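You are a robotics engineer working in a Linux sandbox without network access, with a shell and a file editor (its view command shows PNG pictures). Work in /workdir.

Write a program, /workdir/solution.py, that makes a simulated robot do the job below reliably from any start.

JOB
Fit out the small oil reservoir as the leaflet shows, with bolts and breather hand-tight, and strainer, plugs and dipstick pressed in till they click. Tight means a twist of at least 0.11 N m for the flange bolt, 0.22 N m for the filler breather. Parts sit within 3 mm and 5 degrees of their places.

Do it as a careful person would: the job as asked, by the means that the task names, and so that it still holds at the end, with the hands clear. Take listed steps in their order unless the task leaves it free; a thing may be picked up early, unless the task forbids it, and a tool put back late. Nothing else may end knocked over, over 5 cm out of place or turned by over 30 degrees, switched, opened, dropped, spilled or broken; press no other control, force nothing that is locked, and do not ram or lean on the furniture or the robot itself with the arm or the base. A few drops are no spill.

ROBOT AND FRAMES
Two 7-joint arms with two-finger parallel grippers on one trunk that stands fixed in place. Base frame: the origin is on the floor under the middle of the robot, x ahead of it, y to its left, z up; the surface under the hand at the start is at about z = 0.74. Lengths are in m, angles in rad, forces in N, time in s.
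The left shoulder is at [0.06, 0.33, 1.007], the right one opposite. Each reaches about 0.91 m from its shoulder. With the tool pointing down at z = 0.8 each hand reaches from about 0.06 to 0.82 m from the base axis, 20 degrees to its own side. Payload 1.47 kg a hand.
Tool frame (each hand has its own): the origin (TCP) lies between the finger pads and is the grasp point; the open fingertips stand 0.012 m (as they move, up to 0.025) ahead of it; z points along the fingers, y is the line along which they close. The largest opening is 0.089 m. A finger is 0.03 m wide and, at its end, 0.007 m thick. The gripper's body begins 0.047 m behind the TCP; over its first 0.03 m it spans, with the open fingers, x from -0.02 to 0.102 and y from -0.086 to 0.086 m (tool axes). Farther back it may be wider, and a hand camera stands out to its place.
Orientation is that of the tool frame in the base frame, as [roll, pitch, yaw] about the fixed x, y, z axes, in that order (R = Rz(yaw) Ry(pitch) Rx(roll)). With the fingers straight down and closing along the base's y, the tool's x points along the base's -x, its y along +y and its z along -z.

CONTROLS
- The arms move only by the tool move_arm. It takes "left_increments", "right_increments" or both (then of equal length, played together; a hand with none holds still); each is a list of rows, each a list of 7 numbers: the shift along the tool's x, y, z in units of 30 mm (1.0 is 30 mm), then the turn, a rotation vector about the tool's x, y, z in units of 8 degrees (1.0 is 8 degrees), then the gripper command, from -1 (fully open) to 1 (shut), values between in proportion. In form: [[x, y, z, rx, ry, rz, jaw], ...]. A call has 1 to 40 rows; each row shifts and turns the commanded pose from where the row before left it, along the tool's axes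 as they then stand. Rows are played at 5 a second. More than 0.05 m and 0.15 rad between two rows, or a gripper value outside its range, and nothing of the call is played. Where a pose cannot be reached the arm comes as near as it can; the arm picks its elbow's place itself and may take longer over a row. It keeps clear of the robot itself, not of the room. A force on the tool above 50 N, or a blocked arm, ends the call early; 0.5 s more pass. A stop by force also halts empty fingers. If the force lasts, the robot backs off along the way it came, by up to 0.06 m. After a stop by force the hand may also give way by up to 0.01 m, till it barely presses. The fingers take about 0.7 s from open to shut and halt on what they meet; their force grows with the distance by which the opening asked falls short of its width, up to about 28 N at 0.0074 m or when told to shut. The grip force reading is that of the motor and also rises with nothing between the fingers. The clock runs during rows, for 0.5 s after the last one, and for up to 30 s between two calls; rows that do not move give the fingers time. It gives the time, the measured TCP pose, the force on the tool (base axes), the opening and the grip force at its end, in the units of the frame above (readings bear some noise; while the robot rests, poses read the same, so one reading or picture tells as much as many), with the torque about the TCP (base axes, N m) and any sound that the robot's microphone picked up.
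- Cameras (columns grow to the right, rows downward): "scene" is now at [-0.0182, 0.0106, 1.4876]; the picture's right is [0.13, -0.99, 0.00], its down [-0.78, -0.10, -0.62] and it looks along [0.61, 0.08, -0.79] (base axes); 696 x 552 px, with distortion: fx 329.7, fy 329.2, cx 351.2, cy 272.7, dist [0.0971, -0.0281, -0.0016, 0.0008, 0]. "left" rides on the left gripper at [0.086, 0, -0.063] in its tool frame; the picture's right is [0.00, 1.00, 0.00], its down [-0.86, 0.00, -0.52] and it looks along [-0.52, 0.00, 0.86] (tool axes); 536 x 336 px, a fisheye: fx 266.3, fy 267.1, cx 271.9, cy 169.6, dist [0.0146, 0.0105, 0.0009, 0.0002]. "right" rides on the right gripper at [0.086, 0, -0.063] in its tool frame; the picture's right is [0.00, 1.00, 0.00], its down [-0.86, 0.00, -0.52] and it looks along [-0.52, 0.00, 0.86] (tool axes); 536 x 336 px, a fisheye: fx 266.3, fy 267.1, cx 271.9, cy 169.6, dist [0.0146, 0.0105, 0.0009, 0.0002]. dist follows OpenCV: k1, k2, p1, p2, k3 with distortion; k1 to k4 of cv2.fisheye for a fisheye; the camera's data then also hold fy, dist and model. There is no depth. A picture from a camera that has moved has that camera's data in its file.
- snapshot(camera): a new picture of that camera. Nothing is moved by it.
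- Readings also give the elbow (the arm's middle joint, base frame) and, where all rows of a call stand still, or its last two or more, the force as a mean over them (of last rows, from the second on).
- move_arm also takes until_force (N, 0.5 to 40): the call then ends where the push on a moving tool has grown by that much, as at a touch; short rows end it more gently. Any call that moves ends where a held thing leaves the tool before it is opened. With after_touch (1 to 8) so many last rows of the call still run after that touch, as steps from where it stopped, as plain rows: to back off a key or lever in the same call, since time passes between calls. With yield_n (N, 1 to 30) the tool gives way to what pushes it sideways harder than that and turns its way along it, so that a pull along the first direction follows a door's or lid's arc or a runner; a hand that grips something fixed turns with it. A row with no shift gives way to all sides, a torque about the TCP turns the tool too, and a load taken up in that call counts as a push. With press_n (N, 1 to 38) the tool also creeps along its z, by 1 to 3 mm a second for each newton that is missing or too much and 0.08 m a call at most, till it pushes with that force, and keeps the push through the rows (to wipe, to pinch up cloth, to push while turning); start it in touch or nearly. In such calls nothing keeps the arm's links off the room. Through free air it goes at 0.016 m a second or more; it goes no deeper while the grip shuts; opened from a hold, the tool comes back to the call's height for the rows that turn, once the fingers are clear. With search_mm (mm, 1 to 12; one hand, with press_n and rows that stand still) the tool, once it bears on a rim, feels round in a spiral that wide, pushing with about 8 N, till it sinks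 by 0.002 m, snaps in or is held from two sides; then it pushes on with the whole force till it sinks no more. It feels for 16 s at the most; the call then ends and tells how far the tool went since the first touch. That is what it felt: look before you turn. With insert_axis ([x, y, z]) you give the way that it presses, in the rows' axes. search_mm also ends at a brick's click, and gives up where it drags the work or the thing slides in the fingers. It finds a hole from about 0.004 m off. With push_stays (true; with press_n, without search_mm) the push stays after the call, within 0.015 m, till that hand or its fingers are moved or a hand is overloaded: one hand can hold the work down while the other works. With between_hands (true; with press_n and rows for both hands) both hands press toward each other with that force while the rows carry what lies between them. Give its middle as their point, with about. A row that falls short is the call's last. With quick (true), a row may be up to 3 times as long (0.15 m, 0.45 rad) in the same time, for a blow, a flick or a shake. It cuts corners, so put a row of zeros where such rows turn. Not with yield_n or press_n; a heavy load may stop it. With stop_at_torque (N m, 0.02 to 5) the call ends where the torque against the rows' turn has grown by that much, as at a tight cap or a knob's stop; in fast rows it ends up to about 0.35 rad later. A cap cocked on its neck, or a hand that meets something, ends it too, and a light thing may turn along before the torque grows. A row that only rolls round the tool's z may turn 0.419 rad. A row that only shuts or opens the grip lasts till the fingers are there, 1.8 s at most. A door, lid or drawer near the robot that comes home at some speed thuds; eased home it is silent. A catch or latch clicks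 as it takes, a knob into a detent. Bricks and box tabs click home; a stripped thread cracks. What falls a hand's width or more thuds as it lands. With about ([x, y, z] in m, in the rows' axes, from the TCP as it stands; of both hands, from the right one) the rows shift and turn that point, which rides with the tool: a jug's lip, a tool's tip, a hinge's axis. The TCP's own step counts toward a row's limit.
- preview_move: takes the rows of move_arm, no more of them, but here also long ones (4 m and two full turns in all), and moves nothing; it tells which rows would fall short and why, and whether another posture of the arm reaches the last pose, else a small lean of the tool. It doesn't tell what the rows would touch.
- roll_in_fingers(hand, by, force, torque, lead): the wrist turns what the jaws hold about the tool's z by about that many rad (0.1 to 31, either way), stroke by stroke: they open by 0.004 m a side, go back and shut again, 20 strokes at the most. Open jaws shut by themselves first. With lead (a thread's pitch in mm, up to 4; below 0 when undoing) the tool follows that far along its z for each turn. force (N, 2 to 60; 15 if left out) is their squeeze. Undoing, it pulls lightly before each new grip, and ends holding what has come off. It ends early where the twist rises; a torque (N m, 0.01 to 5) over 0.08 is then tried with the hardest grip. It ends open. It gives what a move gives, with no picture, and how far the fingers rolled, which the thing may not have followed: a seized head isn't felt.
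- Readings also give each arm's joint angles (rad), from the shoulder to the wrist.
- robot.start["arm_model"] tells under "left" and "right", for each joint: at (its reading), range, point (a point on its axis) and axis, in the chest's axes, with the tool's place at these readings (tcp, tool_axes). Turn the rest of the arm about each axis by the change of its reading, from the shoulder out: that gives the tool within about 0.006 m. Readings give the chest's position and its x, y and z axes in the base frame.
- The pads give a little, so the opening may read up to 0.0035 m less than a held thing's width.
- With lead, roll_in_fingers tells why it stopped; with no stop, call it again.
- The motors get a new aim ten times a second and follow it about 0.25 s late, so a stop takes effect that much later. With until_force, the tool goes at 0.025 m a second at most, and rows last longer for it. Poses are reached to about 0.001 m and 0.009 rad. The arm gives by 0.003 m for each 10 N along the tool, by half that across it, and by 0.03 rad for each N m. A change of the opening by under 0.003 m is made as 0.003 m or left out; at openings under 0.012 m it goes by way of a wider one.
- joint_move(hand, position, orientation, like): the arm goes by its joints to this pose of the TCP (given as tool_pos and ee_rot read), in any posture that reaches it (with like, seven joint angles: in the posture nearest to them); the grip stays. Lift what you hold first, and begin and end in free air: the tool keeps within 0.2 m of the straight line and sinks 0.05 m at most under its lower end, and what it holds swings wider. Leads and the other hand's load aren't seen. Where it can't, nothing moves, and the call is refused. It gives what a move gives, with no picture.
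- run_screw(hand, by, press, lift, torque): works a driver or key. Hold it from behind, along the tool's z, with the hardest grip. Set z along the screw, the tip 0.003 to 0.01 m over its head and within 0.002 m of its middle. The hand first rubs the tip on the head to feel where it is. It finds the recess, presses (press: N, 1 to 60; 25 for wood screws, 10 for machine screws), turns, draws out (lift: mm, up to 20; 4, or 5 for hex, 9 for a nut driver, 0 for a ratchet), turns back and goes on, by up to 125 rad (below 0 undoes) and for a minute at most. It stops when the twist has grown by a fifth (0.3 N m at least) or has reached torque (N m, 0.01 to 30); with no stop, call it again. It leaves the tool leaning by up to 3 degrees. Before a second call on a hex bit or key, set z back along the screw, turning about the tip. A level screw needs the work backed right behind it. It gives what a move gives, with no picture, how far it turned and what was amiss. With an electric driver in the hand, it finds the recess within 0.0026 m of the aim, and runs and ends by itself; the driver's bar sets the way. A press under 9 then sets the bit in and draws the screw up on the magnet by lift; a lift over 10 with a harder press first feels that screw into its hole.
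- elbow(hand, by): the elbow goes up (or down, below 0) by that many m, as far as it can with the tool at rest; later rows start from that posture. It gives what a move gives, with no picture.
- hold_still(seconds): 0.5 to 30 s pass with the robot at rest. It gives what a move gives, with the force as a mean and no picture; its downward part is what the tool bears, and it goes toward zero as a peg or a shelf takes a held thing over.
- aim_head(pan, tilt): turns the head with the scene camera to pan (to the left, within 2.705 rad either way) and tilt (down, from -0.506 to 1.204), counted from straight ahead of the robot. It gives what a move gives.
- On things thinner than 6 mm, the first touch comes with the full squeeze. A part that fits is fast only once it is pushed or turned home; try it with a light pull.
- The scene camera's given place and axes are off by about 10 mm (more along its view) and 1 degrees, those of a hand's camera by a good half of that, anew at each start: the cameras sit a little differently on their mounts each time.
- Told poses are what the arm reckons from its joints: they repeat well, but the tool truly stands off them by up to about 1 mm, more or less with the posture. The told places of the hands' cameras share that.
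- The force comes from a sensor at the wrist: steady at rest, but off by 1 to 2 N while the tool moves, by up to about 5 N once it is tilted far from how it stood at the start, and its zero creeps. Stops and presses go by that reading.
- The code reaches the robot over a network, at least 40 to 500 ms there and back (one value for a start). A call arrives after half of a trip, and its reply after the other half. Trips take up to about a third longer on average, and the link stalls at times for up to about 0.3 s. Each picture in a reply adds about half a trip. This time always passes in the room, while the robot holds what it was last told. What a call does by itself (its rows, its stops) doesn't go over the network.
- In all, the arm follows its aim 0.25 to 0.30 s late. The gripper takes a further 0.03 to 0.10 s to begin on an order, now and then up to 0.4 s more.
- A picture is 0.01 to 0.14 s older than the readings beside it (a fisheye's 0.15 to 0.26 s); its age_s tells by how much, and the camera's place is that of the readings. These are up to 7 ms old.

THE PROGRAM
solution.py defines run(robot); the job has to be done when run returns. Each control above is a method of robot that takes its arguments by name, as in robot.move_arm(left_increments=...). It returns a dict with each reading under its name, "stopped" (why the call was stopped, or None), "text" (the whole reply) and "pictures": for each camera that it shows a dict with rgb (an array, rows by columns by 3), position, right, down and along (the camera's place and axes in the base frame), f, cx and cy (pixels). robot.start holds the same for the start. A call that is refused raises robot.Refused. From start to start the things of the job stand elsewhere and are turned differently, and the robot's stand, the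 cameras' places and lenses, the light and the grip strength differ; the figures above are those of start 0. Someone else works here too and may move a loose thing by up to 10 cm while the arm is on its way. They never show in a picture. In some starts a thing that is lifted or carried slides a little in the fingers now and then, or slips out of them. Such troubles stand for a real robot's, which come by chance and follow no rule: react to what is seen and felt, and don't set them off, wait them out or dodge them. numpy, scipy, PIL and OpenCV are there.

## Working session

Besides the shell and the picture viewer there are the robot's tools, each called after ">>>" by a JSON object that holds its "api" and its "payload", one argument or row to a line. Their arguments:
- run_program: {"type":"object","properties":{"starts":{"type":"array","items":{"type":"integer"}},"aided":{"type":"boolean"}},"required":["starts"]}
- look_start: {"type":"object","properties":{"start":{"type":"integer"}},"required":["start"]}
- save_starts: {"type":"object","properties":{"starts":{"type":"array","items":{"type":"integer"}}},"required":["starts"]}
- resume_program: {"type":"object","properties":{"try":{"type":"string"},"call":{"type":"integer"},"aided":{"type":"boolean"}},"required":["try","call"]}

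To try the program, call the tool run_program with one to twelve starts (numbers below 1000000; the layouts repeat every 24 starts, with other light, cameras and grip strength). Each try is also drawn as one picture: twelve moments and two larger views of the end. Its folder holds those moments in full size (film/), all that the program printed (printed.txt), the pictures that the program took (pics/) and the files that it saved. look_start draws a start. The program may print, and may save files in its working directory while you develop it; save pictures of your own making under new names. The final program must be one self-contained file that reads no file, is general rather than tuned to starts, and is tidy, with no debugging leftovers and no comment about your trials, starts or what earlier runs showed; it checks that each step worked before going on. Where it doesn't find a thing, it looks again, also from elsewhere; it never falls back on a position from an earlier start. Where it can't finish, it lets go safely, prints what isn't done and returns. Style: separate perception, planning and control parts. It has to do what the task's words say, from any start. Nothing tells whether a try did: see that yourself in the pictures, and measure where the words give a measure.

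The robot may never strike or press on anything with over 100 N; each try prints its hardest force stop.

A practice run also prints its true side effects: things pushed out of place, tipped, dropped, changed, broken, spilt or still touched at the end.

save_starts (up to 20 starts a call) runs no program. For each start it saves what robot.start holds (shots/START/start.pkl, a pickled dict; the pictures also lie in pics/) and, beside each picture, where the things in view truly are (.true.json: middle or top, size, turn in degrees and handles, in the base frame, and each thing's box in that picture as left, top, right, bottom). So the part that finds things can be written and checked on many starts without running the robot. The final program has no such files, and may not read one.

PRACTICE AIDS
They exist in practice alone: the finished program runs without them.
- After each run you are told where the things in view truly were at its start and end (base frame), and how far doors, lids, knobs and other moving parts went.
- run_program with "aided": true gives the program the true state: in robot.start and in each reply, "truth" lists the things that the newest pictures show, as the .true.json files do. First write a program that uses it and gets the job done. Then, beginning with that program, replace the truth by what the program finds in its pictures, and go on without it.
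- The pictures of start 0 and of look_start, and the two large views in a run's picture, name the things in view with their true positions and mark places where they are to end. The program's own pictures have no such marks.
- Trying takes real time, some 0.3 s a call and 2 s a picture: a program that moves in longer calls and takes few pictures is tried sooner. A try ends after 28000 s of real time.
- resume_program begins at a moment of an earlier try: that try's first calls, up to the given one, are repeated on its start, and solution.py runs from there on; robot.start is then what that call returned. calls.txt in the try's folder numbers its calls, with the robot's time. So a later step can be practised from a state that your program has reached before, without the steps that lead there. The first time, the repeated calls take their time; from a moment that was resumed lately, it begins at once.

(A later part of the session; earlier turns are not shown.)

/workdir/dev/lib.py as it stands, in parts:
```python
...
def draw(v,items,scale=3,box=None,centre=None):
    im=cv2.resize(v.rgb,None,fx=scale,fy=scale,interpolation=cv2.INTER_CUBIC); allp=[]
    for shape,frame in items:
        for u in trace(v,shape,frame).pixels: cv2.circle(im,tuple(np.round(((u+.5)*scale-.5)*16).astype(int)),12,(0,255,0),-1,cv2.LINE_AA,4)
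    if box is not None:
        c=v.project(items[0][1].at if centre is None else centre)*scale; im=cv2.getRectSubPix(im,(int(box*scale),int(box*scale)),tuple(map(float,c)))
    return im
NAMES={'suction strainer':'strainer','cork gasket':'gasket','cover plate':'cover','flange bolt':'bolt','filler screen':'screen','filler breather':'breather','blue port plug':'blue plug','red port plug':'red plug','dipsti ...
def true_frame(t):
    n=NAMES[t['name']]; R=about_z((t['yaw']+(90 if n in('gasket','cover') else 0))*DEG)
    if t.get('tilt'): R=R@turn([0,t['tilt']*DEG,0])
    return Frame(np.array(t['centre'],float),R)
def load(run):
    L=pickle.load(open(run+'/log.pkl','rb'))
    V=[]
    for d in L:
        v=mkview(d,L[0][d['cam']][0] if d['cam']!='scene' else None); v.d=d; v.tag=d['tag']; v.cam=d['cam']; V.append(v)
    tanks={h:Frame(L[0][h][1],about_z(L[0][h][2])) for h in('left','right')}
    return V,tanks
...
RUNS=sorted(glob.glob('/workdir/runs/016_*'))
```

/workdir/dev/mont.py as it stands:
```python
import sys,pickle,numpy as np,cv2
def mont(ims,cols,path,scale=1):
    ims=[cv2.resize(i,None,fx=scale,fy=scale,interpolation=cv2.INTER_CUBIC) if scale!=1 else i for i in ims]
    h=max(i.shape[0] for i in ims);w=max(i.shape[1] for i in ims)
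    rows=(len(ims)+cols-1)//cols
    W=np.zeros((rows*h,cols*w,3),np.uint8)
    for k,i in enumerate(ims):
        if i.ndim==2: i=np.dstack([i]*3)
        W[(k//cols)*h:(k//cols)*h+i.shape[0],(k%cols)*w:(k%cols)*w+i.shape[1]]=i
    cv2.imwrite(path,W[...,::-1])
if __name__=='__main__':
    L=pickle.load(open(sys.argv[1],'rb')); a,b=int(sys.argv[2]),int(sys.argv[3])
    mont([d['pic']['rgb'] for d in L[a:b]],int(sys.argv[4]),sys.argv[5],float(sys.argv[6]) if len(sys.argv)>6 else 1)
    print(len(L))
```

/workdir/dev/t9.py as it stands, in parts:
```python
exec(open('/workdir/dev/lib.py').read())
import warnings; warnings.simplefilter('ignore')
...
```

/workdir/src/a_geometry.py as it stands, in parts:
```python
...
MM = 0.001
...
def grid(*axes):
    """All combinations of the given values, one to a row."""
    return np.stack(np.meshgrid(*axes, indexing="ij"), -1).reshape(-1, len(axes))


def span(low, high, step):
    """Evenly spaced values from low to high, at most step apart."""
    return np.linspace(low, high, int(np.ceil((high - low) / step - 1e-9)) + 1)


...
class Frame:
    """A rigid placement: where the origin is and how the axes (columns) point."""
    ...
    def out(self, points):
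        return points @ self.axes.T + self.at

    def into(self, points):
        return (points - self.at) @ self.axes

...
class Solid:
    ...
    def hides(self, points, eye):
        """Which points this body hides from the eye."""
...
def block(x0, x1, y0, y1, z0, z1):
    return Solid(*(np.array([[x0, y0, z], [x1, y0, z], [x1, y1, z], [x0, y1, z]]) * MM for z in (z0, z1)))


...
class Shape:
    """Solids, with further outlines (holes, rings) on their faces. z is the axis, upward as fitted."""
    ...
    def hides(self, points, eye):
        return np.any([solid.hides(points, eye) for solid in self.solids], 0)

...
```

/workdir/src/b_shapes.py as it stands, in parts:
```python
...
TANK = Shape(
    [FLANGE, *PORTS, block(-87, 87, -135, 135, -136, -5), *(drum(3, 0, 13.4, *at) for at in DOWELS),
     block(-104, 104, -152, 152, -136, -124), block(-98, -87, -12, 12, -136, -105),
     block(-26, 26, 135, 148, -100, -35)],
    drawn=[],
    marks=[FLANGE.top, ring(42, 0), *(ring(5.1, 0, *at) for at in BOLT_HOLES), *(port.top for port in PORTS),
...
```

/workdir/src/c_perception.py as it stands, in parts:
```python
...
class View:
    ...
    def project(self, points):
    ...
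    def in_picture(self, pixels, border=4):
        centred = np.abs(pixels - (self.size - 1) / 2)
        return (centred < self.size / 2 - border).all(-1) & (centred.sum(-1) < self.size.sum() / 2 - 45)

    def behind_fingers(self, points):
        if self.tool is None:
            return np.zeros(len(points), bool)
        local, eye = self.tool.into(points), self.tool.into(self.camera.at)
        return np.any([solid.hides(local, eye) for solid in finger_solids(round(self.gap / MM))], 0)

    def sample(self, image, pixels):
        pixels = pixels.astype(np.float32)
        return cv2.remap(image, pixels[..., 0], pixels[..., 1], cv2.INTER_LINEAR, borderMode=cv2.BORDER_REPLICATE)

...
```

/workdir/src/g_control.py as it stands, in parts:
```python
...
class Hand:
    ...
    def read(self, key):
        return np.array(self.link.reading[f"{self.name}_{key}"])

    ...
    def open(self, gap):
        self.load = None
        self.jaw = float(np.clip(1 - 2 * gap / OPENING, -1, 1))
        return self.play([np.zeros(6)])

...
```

View /workdir/tmp/m.png

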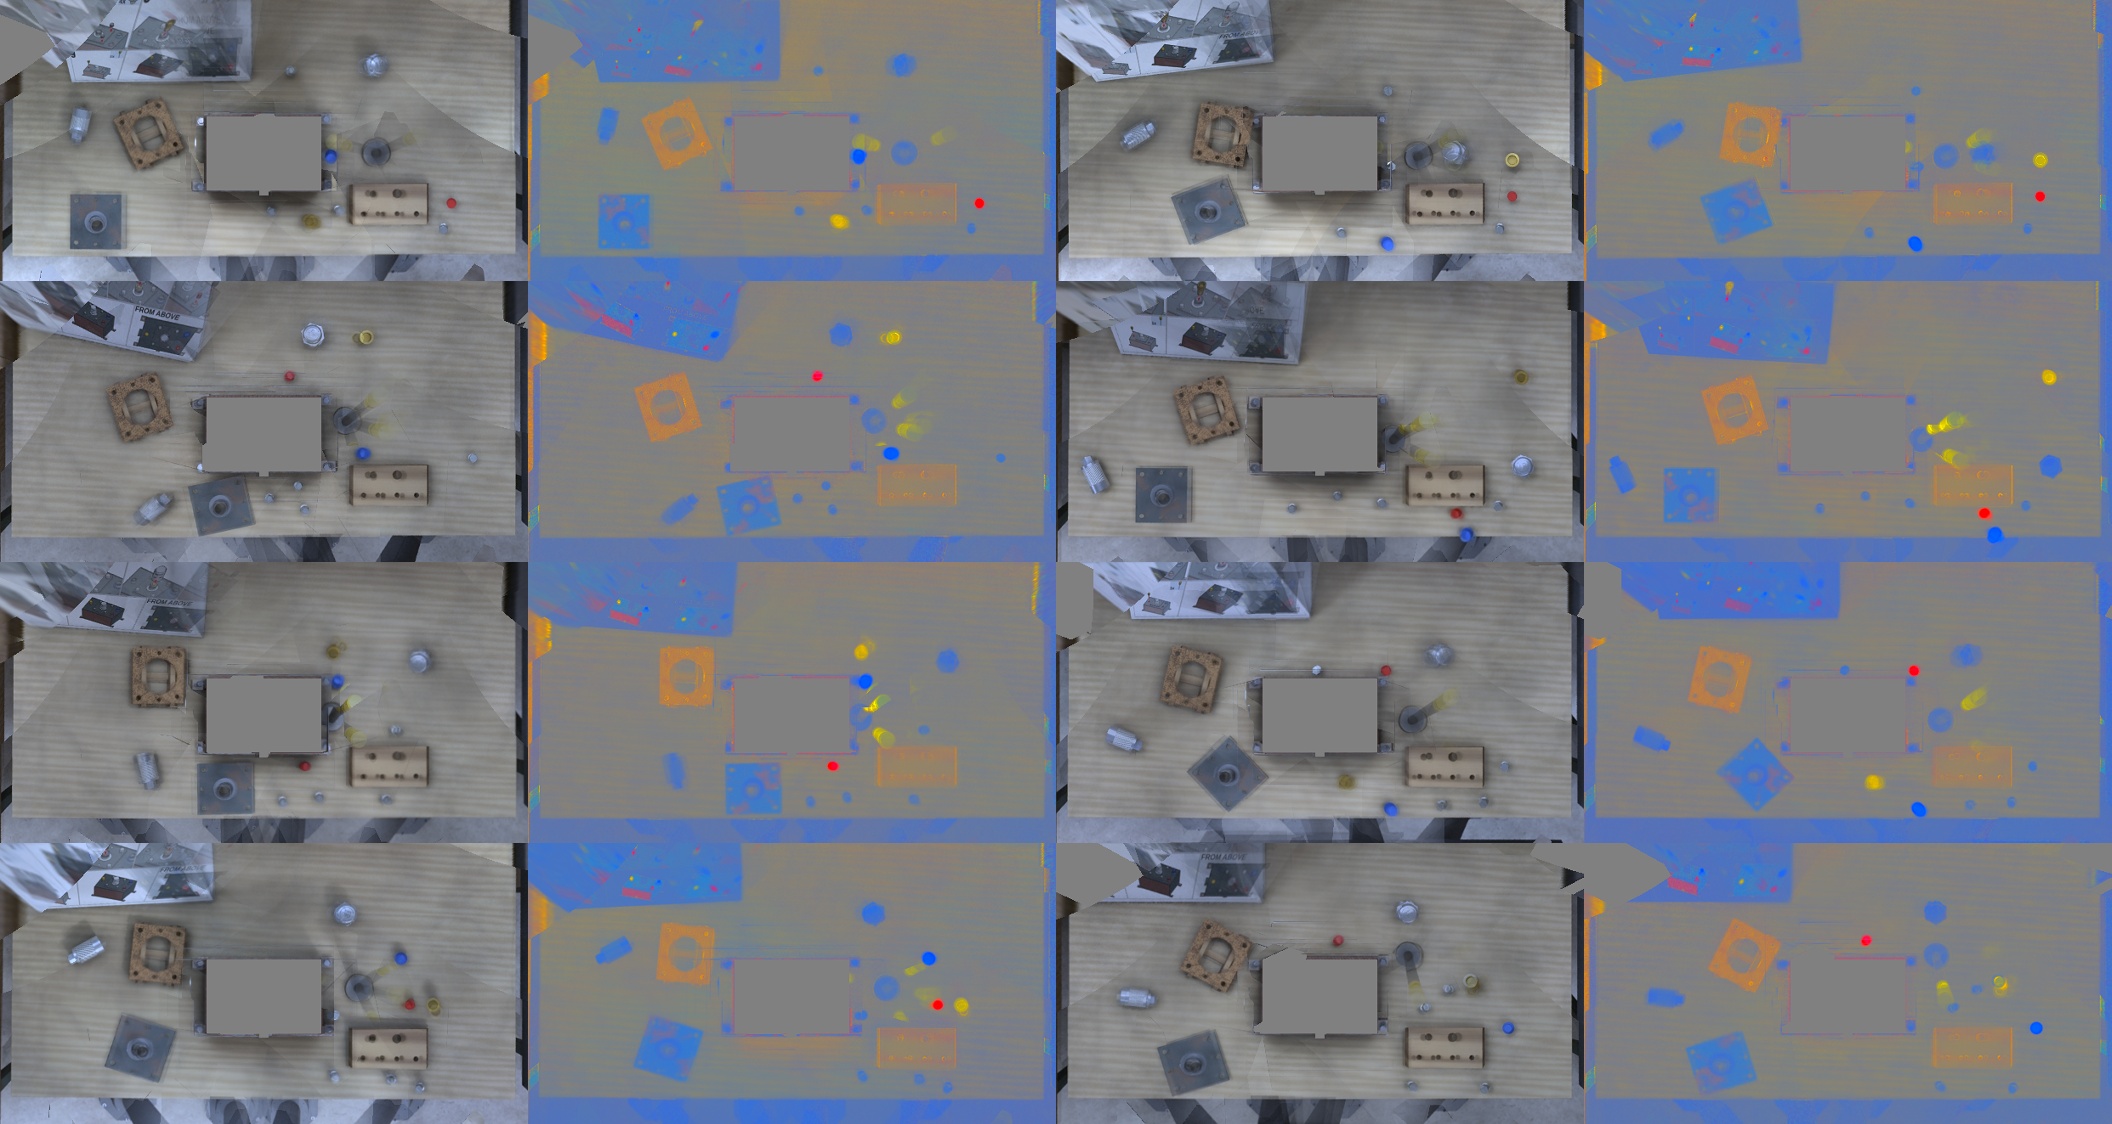

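```bash
cd /workdir && cat > dev/t10.py <<'EOF'
exec(open('/workdir/dev/lib.py').read())
def tint(rgb):
    l=np.log(rgb.astype(np.float32)+8); return np.dstack([l[...,0]-l[...,2],l[...,0]+l[...,2]-2*l[...,1]])
S={}
for run in RUNS:
    V,tanks=load(run); tank=tanks['right']; ref={}
    P=tank.out(grid(span(-.25,.3,.02),span(-.55,.55,.02),[-.136]))
    for h in tanks:
        s=[]
        for v in V:
            if v.cam==h and v.tag=='survey':
                u=v.project(P); ok=v.in_picture(u)&~v.behind_fingers(P)&~TANK.hides(tank.into(P),tank.into(v.camera.at)); s.append(v.sample(cv2.blur(tint(v.rgb),(3,3)),u[ok][None])[0])
        ref[h]=np.median(np.vstack(s),0); print(run[-3:],h,ref[h],np.array([np.median(x,0) for x in s]).std(0),np.percentile(np.vstack(s)-ref[h],[25,75],axis=0).ravel())
    for v in V:
        if v.tag=='survey' or v.tag.startswith('close'):
            T=cv2.blur(tint(v.rgb),(3,3))-ref[v.cam]
            for t in v.d['truth']:
                n=NAMES.get(t['name'])
                if n in(None,'rest','leaflet'): continue
                f=true_frame(t); p={'gasket':[[.045,.03,0],[-.045,-.03,0],[0,.052,0]],'cover':[[.04,.03,-.01],[-.04,-.03,-.01],[0,.045,-.01]],'holder':[[.06,0,.011],[-.06,0,.011]],'dipstick':[[0,0,.05]],'stand':[[.02,0,-.04],[-.02,0,-.04]],'strainer':[[0,0,0],[0,0,-.03]],'breather':[[0,0,.02],[.012,0,.02]],'screen':[[0,0,.015]]}.get(n,[[0,0,.008*(1 if not t['tilt'] else -.2)]])
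                p=f.out(np.array(p,float)); u=v.project(p); ok=v.in_picture(u)&~v.behind_fingers(p)&~TANK.hides(tank.into(p),tank.into(v.camera.at))&(np.linalg.norm(p-v.camera.at,axis=1)<.4)
                if ok.any(): S.setdefault(n,[]).extend(np.c_[v.sample(T,u[ok][None])[0]])
for n,s in S.items(): print(n,len(s),np.percentile(s,[3,25,50,75,97],axis=0).T.round(2).tolist())
EOF
python3 dev/t10.py
```

```text
100 left [ 0.4028 -0.1292] [0.0031 0.0055] [-0.0562 -0.0147  0.0348  0.0262]
100 right [ 0.461  -0.1493] [0.0167 0.0055] [-0.0363 -0.0116  0.0464  0.0148]
101 left [ 0.402  -0.1688] [0.0056 0.0041] [-0.03   -0.0123  0.0258  0.0187]
101 right [ 0.4406 -0.161 ] [0.0068 0.0018] [-0.0234 -0.0096  0.0239  0.0113]
102 left [ 0.4575 -0.132 ] [0.009  0.0032] [-0.0298 -0.0118  0.0292  0.0169]
102 right [ 0.3909 -0.1413] [0.0153 0.0054] [-0.0284 -0.0122  0.0266  0.0126]
103 left [ 0.4367 -0.1884] [0.0044 0.0019] [-0.0846 -0.0111  0.032   0.0309]
103 right [ 0.5262 -0.1861] [0.0095 0.0025] [-0.0261 -0.0099  0.0247  0.0127]
104 left [ 0.3349 -0.1343] [0.0026 0.0018] [-0.0271 -0.01    0.0257  0.0131]
104 right [ 0.2953 -0.1287] [0.0124 0.0049] [-0.0247 -0.0114  0.0302  0.0112]
105 left [ 0.3819 -0.1341] [0.002  0.0043] [-0.0305 -0.0125  0.0274  0.0239]
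105 right [ 0.3733 -0.1612] [0.0072 0.0023] [-0.0297 -0.0099  0.0234  0.0117]
107 left [ 0.4446 -0.127 ] [0.0143 0.0005] [-0.0416 -0.01    0.0374  0.017 ]
107 right [ 0.4999 -0.1313] [0.0255 0.0048] [-0.0423 -0.0111  0.0329  0.0139]
111 left [ 0.3577 -0.1564] [0.0137 0.0032] [-0.0263 -0.0103  0.0283  0.0151]
111 right [ 0.3214 -0.1586] [0.0079 0.0029] [-0.0234 -0.0095  0.0246  0.0101]
113 left [ 0.3874 -0.1417] [0.0058 0.0023] [-0.1156 -0.0134  0.0298  0.0393]
113 right [ 0.4384 -0.1424] [0.0028 0.0015] [-0.0225 -0.0096  0.0236  0.011 ]
117 left [ 0.4971 -0.1623] [0.0032 0.0011] [-0.0362 -0.0122  0.0261  0.0201]
117 right [ 0.4566 -0.1759] [0.0064 0.002 ] [-0.028  -0.0097  0.0237  0.0111]
119 left [ 0.4264 -0.1382] [0.0086 0.0005] [-0.0534 -0.011   0.0284  0.0163]
119 right [ 0.4687 -0.1638] [0.0073 0.0031] [-0.0231 -0.0102  0.0221  0.0104]
t99 left [ 0.2874 -0.1617] [0.0042 0.0016] [-0.0238 -0.0102  0.0292  0.0126]
t99 right [ 0.3108 -0.1534] [0.0156 0.0037] [-0.0261 -0.0101  0.0289  0.0109]
gasket 209 [[0.21, 0.24, 0.26, 0.27, 0.3], [0.0, 0.02, 0.03, 0.05, 0.07]]
screen 108 [[0.23, 0.55, 0.61, 0.69, 1.0], [-0.64, -0.45, -0.41, -0.38, -0.27]]
bolt 425 [[-0.44, -0.35, -0.33, -0.3, -0.2], [0.06, 0.07, 0.08, 0.1, 0.15]]
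cover 230 [[-0.39, -0.36, -0.35, -0.26, -0.2], [0.03, 0.04, 0.06, 0.09, 0.11]]
strainer 153 [[-0.43, -0.38, -0.34, -0.3, 0.01], [0.0, 0.09, 0.1, 0.12, 0.15]]
dipstick 54 [[0.25, 0.63, 0.93, 1.19, 1.47], [-1.34, -1.11, -0.91, -0.69, -0.44]]
holder 261 [[0.02, 0.06, 0.08, 0.1, 0.13], [-0.04, -0.02, -0.01, -0.01, 0.0]]
stand 221 [[-0.32, -0.29, -0.27, -0.25, 0.0], [0.0, 0.07, 0.08, 0.09, 0.11]]
red plug 119 [[0.24, 0.68, 0.95, 1.04, 1.31], [0.69, 1.02, 1.17, 1.22, 1.29]]
breather 170 [[-0.46, -0.42, -0.4, -0.38, -0.33], [0.11, 0.12, 0.13, 0.13, 0.16]]
blue plug 106 [[-1.61, -1.49, -1.39, -1.32, -0.96], [0.18, 0.24, 0.26, 0.31, 0.35]]
```

```bash
cd /workdir && cat > dev/t11.py <<'EOF'
exec(open('/workdir/dev/lib.py').read())
BODY=Shape([block(-87,87,-135,135,-136,-5)])
def rect(items,xs,ys,z,hide=True,k=2):
    acc=0;W=0
    for v,f,tank in items:
        P=f.out(grid(xs,ys,[z])); u=v.project(P); d=P-v.camera.at; r=np.linalg.norm(d,axis=1)
        if not v.in_picture(u).any() or r.min()>.36: continue
        ok=v.in_picture(u)&~v.behind_fingers(P)
        if hide: ok&=~BODY.hides(tank.into(P),tank.into(v.camera.at))
        w=(ok*(-d[:,2]/r)**k/r**2).reshape(len(xs),len(ys),1); acc=acc+w*v.sample(np.log(v.rgb+8.).astype(np.float32),u.reshape(len(xs),len(ys),2)); W=W+w
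    m=np.exp(acc/(W+1e-9)); return np.uint8(np.clip(m/np.percentile(m,98)*255,0,255))
A=[];H=[];R=[];Lf=[]
for run in RUNS[:8]:
    V,tanks=load(run); T={t['name']:t for v in V for t in v.d['truth']}
    for v in V[1:]:
        tk=tanks[v.cam]
        for sx,sy in((1,1),(-1,1),(1,-1),(-1,-1)): A.append((v,Frame(tk.at,tk.axes@np.diag([sx,sy,1])),tk))
        H.append((v,true_frame(T['bolt holder']),tk)); Lf.append((v,true_frame(T['leaflet']),tk))
s=.0005
ims=[rect(A[::3],span(.06,.13,s),span(.11,.18,s),z) for z in(-.132,-.124)]
ims=[cv2.resize(i,None,fx=3,fy=3) for i in ims]
h=rect(H,span(-.1,.1,.001),span(-.06,.06,.001),.011); ims.append(cv2.resize(h,None,fx=3,fy=3))
v,f,_=[x for x in Lf if x[0].tag=='survey'][2]
face=np.array([[-210,-96.5,-133],[210,-96.5,-133],[210,37,132],[-210,37,132]])*MM
ims.append(draw(v,[(Shape([block(-1,1,-1,1,-1,1)],[face],step=5*MM),f),(TANK,_)],1.5))
mont(ims,4,'tmp/m.png')
EOF
time python3 dev/t11.py
```

```text
real	0m17.849s
user	0m17.278s
sys	0m0.755s
```

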